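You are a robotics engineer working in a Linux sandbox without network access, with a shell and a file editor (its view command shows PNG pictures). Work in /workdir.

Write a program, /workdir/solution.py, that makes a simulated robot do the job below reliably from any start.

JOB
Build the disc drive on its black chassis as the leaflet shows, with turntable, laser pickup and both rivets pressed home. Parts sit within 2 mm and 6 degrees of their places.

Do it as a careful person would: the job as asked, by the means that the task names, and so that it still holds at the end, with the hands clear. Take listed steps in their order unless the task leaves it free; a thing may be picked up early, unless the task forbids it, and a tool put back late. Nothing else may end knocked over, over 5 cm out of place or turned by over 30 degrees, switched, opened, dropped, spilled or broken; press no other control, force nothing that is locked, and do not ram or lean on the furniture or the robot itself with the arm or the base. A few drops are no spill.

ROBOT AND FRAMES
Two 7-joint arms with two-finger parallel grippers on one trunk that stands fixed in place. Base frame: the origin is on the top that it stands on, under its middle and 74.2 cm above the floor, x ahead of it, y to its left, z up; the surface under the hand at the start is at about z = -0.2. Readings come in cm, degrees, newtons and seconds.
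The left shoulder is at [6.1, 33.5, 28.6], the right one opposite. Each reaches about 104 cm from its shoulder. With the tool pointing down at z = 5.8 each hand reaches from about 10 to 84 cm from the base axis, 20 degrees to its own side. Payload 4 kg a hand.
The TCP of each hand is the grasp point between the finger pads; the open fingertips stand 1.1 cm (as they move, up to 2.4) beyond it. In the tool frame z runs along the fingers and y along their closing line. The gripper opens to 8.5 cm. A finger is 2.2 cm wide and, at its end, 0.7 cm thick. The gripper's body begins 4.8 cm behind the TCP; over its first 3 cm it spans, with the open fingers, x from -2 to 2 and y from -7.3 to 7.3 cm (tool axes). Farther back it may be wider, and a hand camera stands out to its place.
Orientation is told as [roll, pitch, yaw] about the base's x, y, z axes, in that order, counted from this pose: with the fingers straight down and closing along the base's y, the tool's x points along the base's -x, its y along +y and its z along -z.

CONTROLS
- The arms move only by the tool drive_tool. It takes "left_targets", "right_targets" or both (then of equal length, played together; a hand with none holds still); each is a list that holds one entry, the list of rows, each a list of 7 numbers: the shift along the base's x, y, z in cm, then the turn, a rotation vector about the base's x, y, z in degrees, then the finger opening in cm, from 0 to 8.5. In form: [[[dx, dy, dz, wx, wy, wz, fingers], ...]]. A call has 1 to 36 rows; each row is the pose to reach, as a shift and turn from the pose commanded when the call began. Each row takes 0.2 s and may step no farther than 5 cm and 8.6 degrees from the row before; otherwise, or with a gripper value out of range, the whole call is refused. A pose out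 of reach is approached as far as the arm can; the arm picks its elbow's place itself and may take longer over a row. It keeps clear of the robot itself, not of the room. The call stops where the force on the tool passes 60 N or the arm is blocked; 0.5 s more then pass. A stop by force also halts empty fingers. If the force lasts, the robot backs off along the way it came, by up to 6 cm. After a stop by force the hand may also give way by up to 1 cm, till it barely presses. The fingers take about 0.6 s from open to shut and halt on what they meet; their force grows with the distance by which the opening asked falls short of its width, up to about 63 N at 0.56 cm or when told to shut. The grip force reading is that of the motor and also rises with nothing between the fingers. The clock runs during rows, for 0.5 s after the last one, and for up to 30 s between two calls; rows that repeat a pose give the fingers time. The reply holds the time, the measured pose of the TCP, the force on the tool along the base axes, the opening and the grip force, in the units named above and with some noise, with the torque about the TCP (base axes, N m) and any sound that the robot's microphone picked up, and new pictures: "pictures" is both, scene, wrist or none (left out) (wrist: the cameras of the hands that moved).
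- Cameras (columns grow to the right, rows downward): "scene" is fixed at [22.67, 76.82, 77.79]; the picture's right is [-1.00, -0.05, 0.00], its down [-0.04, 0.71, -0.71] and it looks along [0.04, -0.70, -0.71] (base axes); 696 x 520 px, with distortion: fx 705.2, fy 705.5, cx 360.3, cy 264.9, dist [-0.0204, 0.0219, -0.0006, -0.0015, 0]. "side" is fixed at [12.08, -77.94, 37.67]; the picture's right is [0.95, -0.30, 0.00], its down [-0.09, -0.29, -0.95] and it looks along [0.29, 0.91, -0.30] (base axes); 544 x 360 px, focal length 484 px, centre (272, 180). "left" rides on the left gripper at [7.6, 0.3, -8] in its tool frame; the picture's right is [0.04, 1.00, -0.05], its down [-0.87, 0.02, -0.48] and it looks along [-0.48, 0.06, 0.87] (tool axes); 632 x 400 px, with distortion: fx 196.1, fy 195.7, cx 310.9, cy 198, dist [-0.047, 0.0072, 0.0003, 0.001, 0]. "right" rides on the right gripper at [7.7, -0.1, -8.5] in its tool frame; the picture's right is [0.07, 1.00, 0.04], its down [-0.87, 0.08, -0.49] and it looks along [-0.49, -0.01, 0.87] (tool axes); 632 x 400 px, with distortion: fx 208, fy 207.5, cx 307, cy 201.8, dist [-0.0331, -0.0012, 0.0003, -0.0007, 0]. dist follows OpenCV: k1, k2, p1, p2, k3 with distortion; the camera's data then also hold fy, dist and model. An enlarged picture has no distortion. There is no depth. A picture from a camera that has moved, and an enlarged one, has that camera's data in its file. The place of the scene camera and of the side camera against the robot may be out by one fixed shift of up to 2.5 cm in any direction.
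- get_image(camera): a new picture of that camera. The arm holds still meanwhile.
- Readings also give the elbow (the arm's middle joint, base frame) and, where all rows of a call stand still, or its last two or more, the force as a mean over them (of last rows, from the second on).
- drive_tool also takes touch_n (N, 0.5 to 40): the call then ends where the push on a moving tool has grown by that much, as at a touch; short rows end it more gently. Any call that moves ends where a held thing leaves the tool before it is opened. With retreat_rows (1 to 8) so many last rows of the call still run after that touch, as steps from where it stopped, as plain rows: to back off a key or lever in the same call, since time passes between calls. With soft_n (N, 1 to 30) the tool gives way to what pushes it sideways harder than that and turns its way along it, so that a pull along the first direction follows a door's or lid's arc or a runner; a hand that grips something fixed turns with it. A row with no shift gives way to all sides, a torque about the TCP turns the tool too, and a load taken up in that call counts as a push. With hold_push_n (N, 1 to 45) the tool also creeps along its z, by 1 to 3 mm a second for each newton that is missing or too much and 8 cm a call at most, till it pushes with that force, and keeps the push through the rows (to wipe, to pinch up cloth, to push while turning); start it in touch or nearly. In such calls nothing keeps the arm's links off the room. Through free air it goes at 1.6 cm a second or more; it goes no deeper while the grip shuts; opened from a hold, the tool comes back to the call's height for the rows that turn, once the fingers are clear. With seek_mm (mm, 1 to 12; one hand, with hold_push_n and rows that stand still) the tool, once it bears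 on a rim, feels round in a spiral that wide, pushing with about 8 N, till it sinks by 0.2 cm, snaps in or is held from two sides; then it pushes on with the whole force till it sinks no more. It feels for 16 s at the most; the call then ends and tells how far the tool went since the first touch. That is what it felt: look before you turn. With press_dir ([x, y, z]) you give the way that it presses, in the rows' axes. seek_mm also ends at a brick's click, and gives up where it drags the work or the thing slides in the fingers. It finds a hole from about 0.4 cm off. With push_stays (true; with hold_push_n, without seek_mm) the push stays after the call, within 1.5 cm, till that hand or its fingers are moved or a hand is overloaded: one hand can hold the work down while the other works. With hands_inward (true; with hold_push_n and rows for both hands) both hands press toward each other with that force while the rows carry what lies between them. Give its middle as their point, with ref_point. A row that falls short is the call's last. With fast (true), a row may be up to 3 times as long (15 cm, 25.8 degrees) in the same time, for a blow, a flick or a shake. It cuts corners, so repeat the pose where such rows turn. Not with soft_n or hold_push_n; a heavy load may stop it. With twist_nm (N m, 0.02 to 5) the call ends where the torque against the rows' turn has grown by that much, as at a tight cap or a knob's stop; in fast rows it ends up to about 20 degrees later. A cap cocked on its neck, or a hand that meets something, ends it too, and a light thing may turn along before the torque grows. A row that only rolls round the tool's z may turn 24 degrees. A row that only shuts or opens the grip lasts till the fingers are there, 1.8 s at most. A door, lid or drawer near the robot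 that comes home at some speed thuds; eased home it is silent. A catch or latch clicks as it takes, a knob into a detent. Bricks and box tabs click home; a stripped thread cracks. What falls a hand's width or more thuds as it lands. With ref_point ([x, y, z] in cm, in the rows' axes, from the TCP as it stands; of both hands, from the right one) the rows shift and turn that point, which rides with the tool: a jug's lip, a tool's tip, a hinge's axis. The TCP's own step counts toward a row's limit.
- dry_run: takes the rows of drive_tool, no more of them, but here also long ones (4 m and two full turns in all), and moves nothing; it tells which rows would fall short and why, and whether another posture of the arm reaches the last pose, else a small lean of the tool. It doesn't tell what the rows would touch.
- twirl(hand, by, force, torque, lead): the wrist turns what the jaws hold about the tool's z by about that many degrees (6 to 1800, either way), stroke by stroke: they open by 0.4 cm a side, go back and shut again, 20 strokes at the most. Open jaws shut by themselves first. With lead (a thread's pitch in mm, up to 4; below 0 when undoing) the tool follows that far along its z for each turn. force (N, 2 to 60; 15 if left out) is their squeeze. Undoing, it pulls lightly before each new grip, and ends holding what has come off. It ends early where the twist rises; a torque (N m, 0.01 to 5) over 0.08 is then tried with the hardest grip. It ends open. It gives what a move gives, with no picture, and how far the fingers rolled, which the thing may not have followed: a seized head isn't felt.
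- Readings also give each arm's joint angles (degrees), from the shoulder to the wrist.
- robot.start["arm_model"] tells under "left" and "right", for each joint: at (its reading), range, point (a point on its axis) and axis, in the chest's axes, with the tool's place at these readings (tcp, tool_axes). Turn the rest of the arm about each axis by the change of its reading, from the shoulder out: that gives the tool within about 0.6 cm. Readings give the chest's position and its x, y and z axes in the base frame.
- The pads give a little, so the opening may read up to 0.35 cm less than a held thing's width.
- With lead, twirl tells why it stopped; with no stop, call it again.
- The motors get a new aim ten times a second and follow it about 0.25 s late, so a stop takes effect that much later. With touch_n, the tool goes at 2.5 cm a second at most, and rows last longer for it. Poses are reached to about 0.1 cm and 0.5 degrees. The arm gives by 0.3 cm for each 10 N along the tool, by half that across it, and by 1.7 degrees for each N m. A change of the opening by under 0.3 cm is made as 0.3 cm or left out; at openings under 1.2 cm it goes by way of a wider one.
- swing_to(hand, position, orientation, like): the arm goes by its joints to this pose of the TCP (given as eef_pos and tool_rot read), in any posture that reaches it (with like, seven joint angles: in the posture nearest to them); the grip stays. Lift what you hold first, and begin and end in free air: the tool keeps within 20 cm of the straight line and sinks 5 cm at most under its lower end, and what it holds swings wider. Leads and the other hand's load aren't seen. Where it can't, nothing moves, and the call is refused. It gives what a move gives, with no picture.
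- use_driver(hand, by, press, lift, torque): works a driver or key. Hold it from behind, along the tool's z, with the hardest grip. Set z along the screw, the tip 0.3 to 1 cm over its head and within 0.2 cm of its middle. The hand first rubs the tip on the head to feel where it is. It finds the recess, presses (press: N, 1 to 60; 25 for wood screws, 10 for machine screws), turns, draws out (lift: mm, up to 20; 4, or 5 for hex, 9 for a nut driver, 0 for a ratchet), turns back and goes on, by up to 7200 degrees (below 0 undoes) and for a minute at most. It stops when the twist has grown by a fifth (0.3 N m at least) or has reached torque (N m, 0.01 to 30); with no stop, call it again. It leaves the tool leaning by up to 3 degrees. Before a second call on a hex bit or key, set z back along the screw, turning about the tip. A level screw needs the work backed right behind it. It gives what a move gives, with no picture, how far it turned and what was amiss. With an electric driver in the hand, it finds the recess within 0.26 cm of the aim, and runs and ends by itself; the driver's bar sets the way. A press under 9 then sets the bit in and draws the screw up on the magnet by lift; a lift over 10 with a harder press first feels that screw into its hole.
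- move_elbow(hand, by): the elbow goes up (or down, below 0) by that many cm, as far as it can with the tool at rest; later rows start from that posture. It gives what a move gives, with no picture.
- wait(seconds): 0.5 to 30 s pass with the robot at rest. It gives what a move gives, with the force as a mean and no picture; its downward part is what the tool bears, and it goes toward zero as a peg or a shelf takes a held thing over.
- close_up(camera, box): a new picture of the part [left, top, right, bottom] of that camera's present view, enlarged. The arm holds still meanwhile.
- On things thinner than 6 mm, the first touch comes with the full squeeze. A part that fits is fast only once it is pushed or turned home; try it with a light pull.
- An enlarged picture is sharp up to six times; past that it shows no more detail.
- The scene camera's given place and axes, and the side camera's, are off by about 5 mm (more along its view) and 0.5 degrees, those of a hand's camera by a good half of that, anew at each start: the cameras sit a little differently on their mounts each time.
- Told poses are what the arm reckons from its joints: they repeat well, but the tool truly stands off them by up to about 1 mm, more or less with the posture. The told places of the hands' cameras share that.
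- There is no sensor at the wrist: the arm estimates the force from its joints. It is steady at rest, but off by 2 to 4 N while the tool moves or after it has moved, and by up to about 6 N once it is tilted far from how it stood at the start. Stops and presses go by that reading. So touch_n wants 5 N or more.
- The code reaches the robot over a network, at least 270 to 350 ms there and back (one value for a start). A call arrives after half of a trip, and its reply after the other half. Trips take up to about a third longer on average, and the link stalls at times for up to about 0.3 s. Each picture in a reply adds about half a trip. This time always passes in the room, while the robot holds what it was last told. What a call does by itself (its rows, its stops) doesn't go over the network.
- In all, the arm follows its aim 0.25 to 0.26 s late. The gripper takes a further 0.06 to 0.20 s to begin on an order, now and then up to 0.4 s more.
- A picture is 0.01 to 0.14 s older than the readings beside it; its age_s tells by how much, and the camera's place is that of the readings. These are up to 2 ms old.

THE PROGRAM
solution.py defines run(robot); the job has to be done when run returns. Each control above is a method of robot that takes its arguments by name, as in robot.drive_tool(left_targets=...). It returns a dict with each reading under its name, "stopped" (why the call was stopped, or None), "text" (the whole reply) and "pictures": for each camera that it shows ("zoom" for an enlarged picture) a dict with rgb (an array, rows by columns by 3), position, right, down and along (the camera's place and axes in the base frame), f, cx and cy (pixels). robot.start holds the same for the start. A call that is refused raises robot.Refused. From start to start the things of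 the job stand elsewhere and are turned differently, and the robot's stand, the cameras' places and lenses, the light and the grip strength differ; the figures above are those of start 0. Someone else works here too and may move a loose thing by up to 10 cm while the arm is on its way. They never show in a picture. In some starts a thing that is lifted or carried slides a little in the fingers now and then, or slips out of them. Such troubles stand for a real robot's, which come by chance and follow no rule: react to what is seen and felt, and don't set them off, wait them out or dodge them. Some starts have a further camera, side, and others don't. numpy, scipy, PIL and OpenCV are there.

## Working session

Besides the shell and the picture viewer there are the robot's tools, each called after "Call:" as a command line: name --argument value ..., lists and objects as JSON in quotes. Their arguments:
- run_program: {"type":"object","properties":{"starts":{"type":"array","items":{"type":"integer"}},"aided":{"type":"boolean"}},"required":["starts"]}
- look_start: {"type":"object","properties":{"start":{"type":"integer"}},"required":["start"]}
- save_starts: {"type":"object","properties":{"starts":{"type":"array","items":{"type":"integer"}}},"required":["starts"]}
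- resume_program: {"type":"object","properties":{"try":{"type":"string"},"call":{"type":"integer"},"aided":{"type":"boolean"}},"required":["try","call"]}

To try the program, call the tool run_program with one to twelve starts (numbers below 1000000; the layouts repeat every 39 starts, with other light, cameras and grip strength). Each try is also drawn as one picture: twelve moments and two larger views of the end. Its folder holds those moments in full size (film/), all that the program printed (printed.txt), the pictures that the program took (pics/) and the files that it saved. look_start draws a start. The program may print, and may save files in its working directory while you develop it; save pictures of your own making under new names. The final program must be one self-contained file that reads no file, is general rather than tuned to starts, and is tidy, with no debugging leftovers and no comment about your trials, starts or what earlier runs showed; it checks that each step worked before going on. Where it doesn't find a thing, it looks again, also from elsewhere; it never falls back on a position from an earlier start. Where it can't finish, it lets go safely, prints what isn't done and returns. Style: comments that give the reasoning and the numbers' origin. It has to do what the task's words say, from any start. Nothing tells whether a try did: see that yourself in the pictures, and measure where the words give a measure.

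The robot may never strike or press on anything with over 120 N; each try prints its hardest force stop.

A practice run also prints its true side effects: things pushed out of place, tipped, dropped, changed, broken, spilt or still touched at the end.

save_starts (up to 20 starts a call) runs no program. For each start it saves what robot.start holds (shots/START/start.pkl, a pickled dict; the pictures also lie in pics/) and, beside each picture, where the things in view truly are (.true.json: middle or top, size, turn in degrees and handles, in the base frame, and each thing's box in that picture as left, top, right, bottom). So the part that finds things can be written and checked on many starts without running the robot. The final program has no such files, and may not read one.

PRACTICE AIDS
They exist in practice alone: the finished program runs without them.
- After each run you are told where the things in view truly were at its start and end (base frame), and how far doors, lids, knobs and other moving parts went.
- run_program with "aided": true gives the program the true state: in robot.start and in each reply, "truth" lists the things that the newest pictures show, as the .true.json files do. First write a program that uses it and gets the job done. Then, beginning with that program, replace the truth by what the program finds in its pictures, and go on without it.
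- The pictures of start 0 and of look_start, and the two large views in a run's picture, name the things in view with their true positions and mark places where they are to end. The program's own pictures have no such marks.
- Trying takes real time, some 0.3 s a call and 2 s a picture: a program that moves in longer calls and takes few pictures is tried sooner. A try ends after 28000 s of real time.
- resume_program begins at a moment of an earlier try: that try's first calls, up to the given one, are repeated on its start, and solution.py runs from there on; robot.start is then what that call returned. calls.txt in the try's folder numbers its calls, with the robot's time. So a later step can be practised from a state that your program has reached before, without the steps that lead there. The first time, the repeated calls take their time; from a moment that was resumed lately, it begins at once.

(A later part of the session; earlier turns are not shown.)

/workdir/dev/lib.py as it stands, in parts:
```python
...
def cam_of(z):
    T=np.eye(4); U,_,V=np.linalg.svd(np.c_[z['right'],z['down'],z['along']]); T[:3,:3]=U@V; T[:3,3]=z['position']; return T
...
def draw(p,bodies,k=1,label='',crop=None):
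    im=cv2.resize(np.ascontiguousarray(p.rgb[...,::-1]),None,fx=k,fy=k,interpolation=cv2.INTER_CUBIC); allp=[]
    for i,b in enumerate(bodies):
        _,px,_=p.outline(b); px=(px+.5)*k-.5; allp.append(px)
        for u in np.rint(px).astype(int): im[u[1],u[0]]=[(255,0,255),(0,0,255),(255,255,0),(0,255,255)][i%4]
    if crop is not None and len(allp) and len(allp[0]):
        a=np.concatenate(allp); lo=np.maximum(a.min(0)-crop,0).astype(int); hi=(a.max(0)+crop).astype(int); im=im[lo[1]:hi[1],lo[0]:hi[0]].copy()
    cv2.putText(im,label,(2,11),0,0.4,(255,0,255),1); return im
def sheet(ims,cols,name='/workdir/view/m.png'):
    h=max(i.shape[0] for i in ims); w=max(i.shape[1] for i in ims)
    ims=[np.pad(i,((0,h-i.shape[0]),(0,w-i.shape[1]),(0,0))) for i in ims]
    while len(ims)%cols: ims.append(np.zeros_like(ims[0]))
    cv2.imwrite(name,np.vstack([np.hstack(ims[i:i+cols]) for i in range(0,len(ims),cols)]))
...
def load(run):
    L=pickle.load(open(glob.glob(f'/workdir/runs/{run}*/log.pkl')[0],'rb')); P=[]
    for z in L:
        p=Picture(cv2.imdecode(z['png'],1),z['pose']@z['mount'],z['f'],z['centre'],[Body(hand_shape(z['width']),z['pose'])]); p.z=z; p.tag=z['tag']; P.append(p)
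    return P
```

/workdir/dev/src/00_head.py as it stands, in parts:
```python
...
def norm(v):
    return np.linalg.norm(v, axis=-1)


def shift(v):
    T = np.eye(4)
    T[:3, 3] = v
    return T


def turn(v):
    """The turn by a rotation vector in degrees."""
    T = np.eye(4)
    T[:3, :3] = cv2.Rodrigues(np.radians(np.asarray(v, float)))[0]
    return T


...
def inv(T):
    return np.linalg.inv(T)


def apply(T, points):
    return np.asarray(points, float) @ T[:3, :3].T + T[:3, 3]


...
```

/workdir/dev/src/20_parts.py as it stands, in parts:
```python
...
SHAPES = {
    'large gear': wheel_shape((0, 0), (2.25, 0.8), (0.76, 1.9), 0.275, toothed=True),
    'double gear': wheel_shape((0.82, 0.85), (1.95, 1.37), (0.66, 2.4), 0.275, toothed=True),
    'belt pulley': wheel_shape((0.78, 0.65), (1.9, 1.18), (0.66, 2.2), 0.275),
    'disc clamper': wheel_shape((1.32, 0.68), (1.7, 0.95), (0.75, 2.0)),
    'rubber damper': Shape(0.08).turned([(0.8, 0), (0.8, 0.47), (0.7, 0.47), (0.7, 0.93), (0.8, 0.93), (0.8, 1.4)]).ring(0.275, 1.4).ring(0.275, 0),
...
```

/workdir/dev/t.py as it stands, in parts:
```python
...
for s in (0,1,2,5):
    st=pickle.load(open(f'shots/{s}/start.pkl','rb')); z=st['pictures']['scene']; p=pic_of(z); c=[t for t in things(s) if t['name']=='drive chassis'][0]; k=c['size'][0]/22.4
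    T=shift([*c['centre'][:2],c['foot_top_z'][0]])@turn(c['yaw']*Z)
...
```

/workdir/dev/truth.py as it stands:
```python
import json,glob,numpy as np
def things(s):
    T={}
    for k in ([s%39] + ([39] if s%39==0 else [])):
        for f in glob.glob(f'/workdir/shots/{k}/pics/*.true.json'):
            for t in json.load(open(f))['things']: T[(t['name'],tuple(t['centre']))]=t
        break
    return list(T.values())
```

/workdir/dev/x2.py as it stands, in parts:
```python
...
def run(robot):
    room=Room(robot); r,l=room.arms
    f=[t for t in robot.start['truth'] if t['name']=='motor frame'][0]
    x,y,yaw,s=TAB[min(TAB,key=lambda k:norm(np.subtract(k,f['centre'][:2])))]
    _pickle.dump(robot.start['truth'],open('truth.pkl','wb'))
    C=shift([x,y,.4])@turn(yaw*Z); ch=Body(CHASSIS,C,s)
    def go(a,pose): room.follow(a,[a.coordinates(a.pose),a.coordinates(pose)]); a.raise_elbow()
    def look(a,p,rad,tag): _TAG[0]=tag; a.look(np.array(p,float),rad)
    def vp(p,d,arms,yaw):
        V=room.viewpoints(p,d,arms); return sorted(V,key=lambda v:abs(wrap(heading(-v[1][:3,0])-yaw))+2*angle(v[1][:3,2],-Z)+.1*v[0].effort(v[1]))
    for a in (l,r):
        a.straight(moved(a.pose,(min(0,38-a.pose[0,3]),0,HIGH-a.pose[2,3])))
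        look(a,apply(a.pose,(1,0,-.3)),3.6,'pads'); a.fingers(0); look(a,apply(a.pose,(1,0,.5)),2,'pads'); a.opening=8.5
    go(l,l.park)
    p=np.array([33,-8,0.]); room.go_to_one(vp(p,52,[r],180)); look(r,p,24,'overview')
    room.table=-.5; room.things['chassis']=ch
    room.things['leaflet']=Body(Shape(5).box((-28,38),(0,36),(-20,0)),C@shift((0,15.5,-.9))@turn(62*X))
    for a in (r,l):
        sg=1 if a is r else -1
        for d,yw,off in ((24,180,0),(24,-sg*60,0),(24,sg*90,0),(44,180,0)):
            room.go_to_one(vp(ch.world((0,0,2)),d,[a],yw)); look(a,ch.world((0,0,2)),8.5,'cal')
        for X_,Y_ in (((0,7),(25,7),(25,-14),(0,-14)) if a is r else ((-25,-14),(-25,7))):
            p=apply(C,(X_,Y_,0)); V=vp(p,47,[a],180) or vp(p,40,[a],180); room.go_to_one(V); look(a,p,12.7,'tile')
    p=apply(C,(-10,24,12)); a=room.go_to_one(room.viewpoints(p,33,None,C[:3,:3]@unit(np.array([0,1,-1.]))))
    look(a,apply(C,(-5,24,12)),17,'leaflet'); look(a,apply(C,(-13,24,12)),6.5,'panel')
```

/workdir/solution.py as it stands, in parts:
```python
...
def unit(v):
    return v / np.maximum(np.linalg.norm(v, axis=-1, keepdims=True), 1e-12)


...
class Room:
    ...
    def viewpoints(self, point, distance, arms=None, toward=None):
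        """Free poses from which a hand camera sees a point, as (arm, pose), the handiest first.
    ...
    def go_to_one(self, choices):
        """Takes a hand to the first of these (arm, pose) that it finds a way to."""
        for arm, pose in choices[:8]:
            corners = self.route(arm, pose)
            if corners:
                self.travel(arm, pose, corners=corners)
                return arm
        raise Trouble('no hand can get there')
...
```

View /workdir/view/m.png

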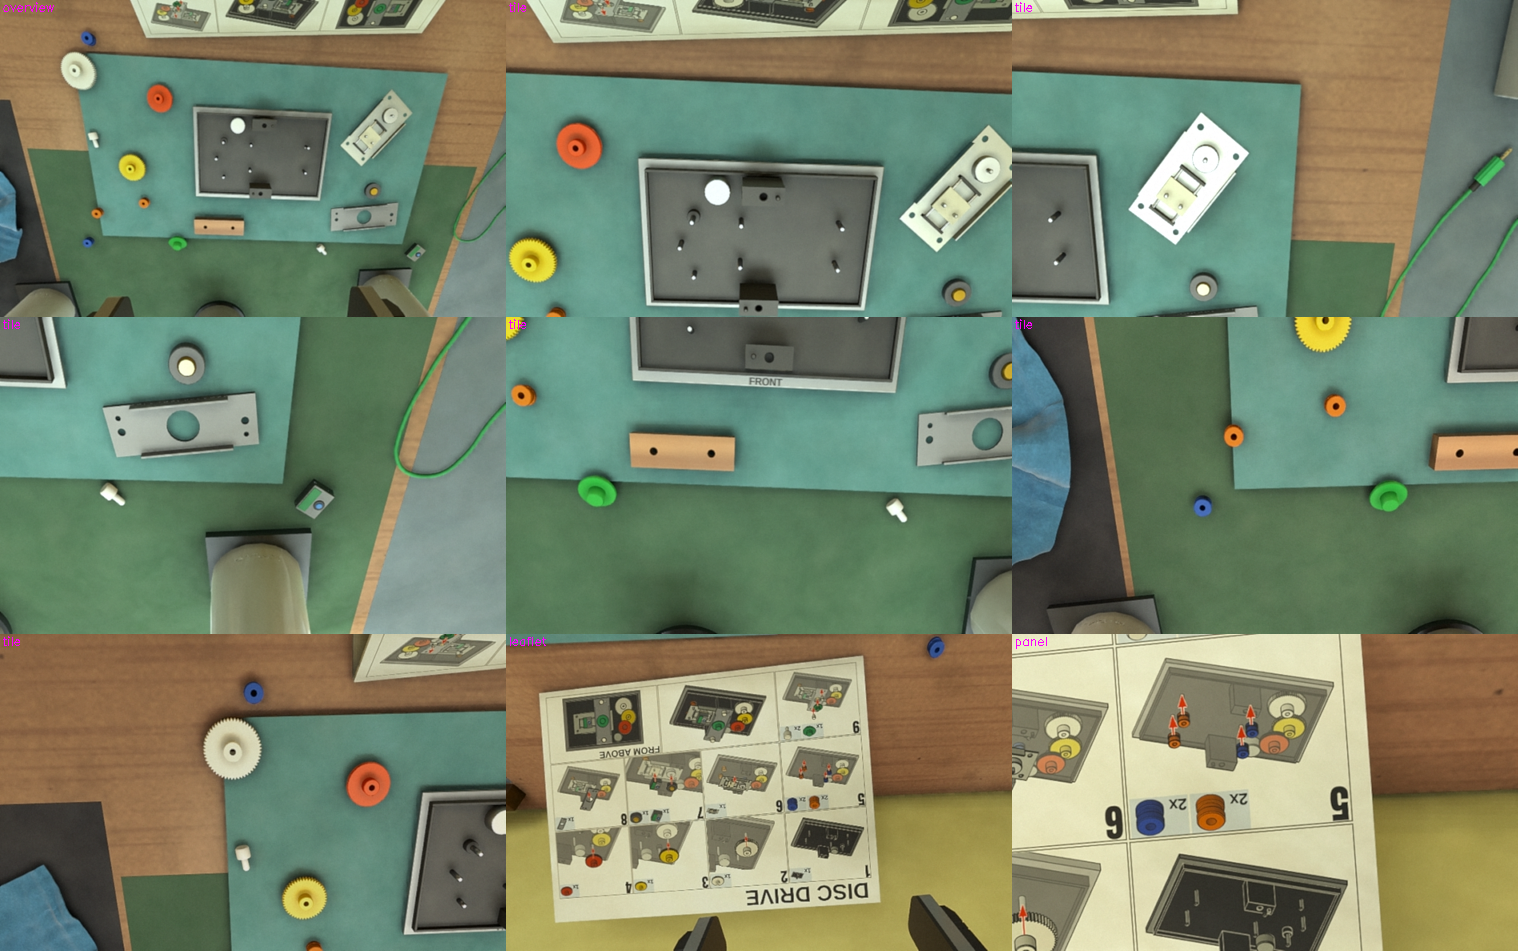

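```bash
cd /workdir && cat > /tmp/a.py <<'E'
exec(open('dev/lib.py').read())
P=load('008_start8')
T=[p for p in P if p.tag in('pads','leaflet','panel')]
ims=[]
for p in T:
    b=p.blockers; p.blockers=[]
    ims.append(draw(p,b if p.tag=='pads' else [],0.8,p.tag))
sheet(ims,3)
E
python /tmp/a.py
```

```text
(no output)
```

View /workdir/view/m.png

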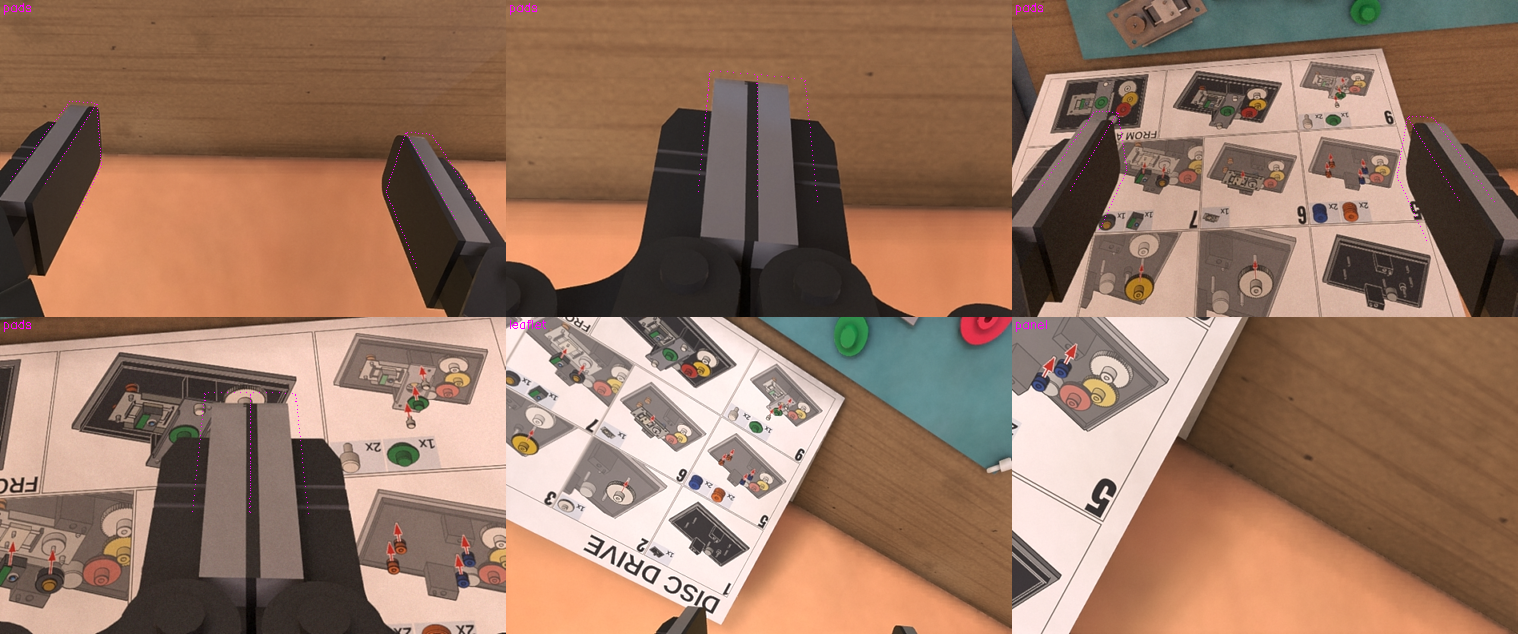

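```bash
cd /workdir && cat dev/truth.py; cat > /tmp/a.py <<'E'
exec(open('dev/lib.py').read())
for s in (1,8):
    T=things(s)
    print(type(T))
    for t in (T if isinstance(T,list) else T.values()):
        if 'leaf' in str(t) or 'chassis' in str(t) or 'damper' in str(t): print(t)
E
python /tmp/a.py
```

```text
import json,glob,numpy as np
def things(s):
    T={}
    for k in ([s%39] + ([39] if s%39==0 else [])):
        for f in glob.glob(f'/workdir/shots/{k}/pics/*.true.json'):
            for t in json.load(open(f))['things']: T[(t['name'],tuple(t['centre']))]=t
        break
    return list(T.values())
<class 'list'>
{'name': 'rubber damper', 'centre': [50.5, 14.6, -0.3], 'size': [1.5, 1.5, 1.3], 'yaw': -47.0, 'tilt': 0, 'foot_top_z': [-0.9, 0.4], 'box': [240, 164, 247, 171]}
{'name': 'rubber damper', 'centre': [19.7, 22.3, -0.3], 'size': [1.5, 1.5, 1.3], 'yaw': -6.0, 'tilt': 0, 'foot_top_z': [-0.9, 0.4], 'box': [235, -21, 247, -3]}
{'name': 'rubber damper', 'centre': [27.0, 10.8, 0.6], 'size': [1.5, 1.5, 1.3], 'yaw': 13.0, 'tilt': 0, 'foot_top_z': [-0.1, 1.3], 'box': [180, 43, 194, 56]}
{'name': 'rubber damper', 'centre': [25.5, 18.9, 0.6], 'size': [1.5, 1.5, 1.3], 'yaw': -8.0, 'tilt': 0, 'foot_top_z': [-0.1, 1.3], 'box': [222, 26, 234, 41]}
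{'name': 'drive chassis', 'centre': [33.9, -9.1, 2.8], 'size': [21.2, 13.8, 5.7], 'yaw': -94.0, 'tilt': 0, 'foot_top_z': [-0.1, 5.6], 'box': [14, 61, 176, 142]}
<class 'list'>
{'name': 'rubber damper', 'centre': [30.4, 26.1, 1.2], 'size': [1.7, 1.7, 1.5], 'yaw': -9.0, 'tilt': 0, 'foot_top_z': [0.4, 1.9], 'box': [129, -14, 146, -4]}
{'name': 'rubber damper', 'centre': [23.6, 25.9, 1.2], 'size': [1.7, 1.7, 1.5], 'yaw': 155.0, 'tilt': 0, 'foot_top_z': [0.4, 1.9]}
{'name': 'rubber damper', 'centre': [19.7, 26.1, 1.2], 'size': [1.7, 1.7, 1.5], 'yaw': -20.0, 'tilt': 0, 'foot_top_z': [0.4, 1.9]}
{'name': 'rubber damper', 'centre': [27.6, 22.4, 1.2], 'size': [1.7, 1.7, 1.5], 'yaw': 12.0, 'tilt': 0, 'foot_top_z': [0.4, 1.9]}
{'name': 'disc drive leaflet', 'centre': [63.7, -12.9, 13.7], 'size': [45.1, 20.7, 28.5], 'yaw': -85.0, 'tilt': 0, 'foot_top_z': [-0.5, 28.0], 'box': [-17, 124, 130, 236]}
{'name': 'drive chassis', 'centre': [35.7, -1.7, 3.5], 'size': [23.3, 15.2, 6.2], 'yaw': -85.0, 'tilt': 0, 'foot_top_z': [0.4, 6.7], 'box': [-21, -13, 73, 73]}
```

```bash
cd /workdir && cat > /tmp/a.py <<'E'
exec(open('dev/lib.py').read())
def proj(z,W):
    p=apply(inv(cam_of(z)),W); xy=p[...,:2]/np.maximum(p[...,2:],.1); r=(xy**2).sum(-1,keepdims=True)
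    d=z.get('dist',[0,0]); xy=xy*(1+d[0]*r+d[1]*r*r)
    return xy*z['f']+(z['cx']-.5,z['cy']-.5),p[...,2]
ims=[]
for s in range(39):
    L=[t for t in things(s) if 'leaf' in t['name']]
    if not L: print('no',s); continue
    t=L[0]; w,d,h=t['size']; T=shift(t['centre'])@turn(t['yaw']*Z)
    u,v=np.meshgrid(np.linspace(0,.27,150),np.linspace(.38,.72,110))
    W=apply(T,np.stack([(u-.5)*w,(.5-v)*d,(.5-v)*h],-1))
    st=pickle.load(open(f'shots/{s}/start.pkl','rb')); best=[]
    for n,z in st['pictures'].items():
        px,dep=proj(z,W); H,Wd=z['rgb'].shape[:2]
        ok=((px>0)&(px<(Wd,H))).all(-1)&(dep>3)
        area=abs(np.cross(px[0,-1]-px[0,0],px[-1,0]-px[0,0]))
        im=cv2.remap(z['rgb'],px.astype(np.float32),None,cv2.INTER_CUBIC)
        best.append((area**.5*ok.mean()**6*((im.mean(-1)>110).mean())**3,n,im))
    b=max(best,key=lambda b:b[0]); im=np.ascontiguousarray(b[2][...,::-1]); cv2.putText(im,f'{s} {b[1]}',(2,11),0,0.4,(255,0,255),1); ims.append(im)
sheet(ims,8)
E
python /tmp/a.py 2>&1 | grep -v -i -e deprec -e area=
```

```text
no 0
no 1
no 7
no 9
no 11
no 12
no 16
no 18
no 20
no 21
no 22
no 26
no 30
no 32
no 34
```

View /workdir/view/m.png

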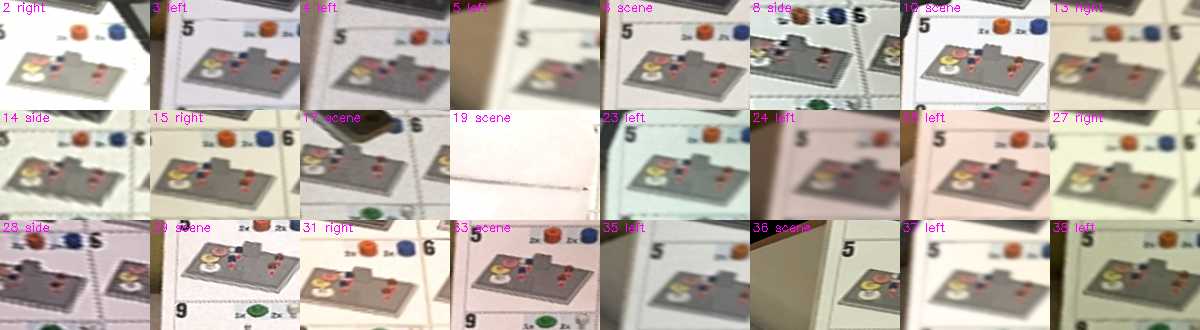

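```bash
cd /workdir; cat > /tmp/a.py <<'E'
exec(open('dev/lib.py').read())
import collections
R=collections.defaultdict(list)
for s in range(39):
    T=things(s); parts=[t for t in T if t['name'] in SHAPES]
    for t in T:
        if t['name'] in SHAPES or t['name'] in('drive chassis',) or 'board' in t['name']: continue
        M=shift(t['centre'])@turn(t.get('yaw',0)*Z); h=np.array(t['size'])/2
        d=min((norm(np.maximum(abs(apply(inv(M),p['centre']))[:2]-h[:2],0)),p['name']) for p in parts)
        R[t['name']].append((round(float(d[0]),1),s,d[1][-6:],t['size'][2]))
for k,v in R.items(): print(k,len(v),sorted(v)[:5])
E
python /tmp/a.py
```

```text
disc drive leaflet 24 [(3.8, 28, 'e gear', 25.7), (4.0, 25, 'pulley', 28.4), (4.1, 10, 'pulley', 28.2), (4.4, 24, 'pulley', 25.7), (4.8, 15, 'pickup', 25.3)]
green signal plug 2 [(18.2, 19, 'ntable', 4.9), (20.0, 13, ' frame', 4.8)]
```

```bash
cd /workdir && python - <<'E'
s=open('dev/x2.py').read()
i=s.index("    p=apply(C,(-10,24,12))")
s=s[:i]
s=s.replace("    for a in (r,l):\n","    p=apply(C,(5,24,11)); room.go_to_one(room.viewpoints(p,45,[r],C[:3,:3]@unit(np.array([0,1,-1.])))); look(r,p,24,'leaflet')\n    for a in (r,l):\n")
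s=s.replace("((24,180,0),(24,-sg*60,0),(24,sg*90,0),(44,180,0))","((24,-sg*60,0),(24,180,0),(24,sg*90,0),(44,180,0))")
open('dev/x2.py','w').write(s)
E
cat dev/src/*.py dev/x2.py dev/trace.py > solution.py
```

```text
(no output)
```

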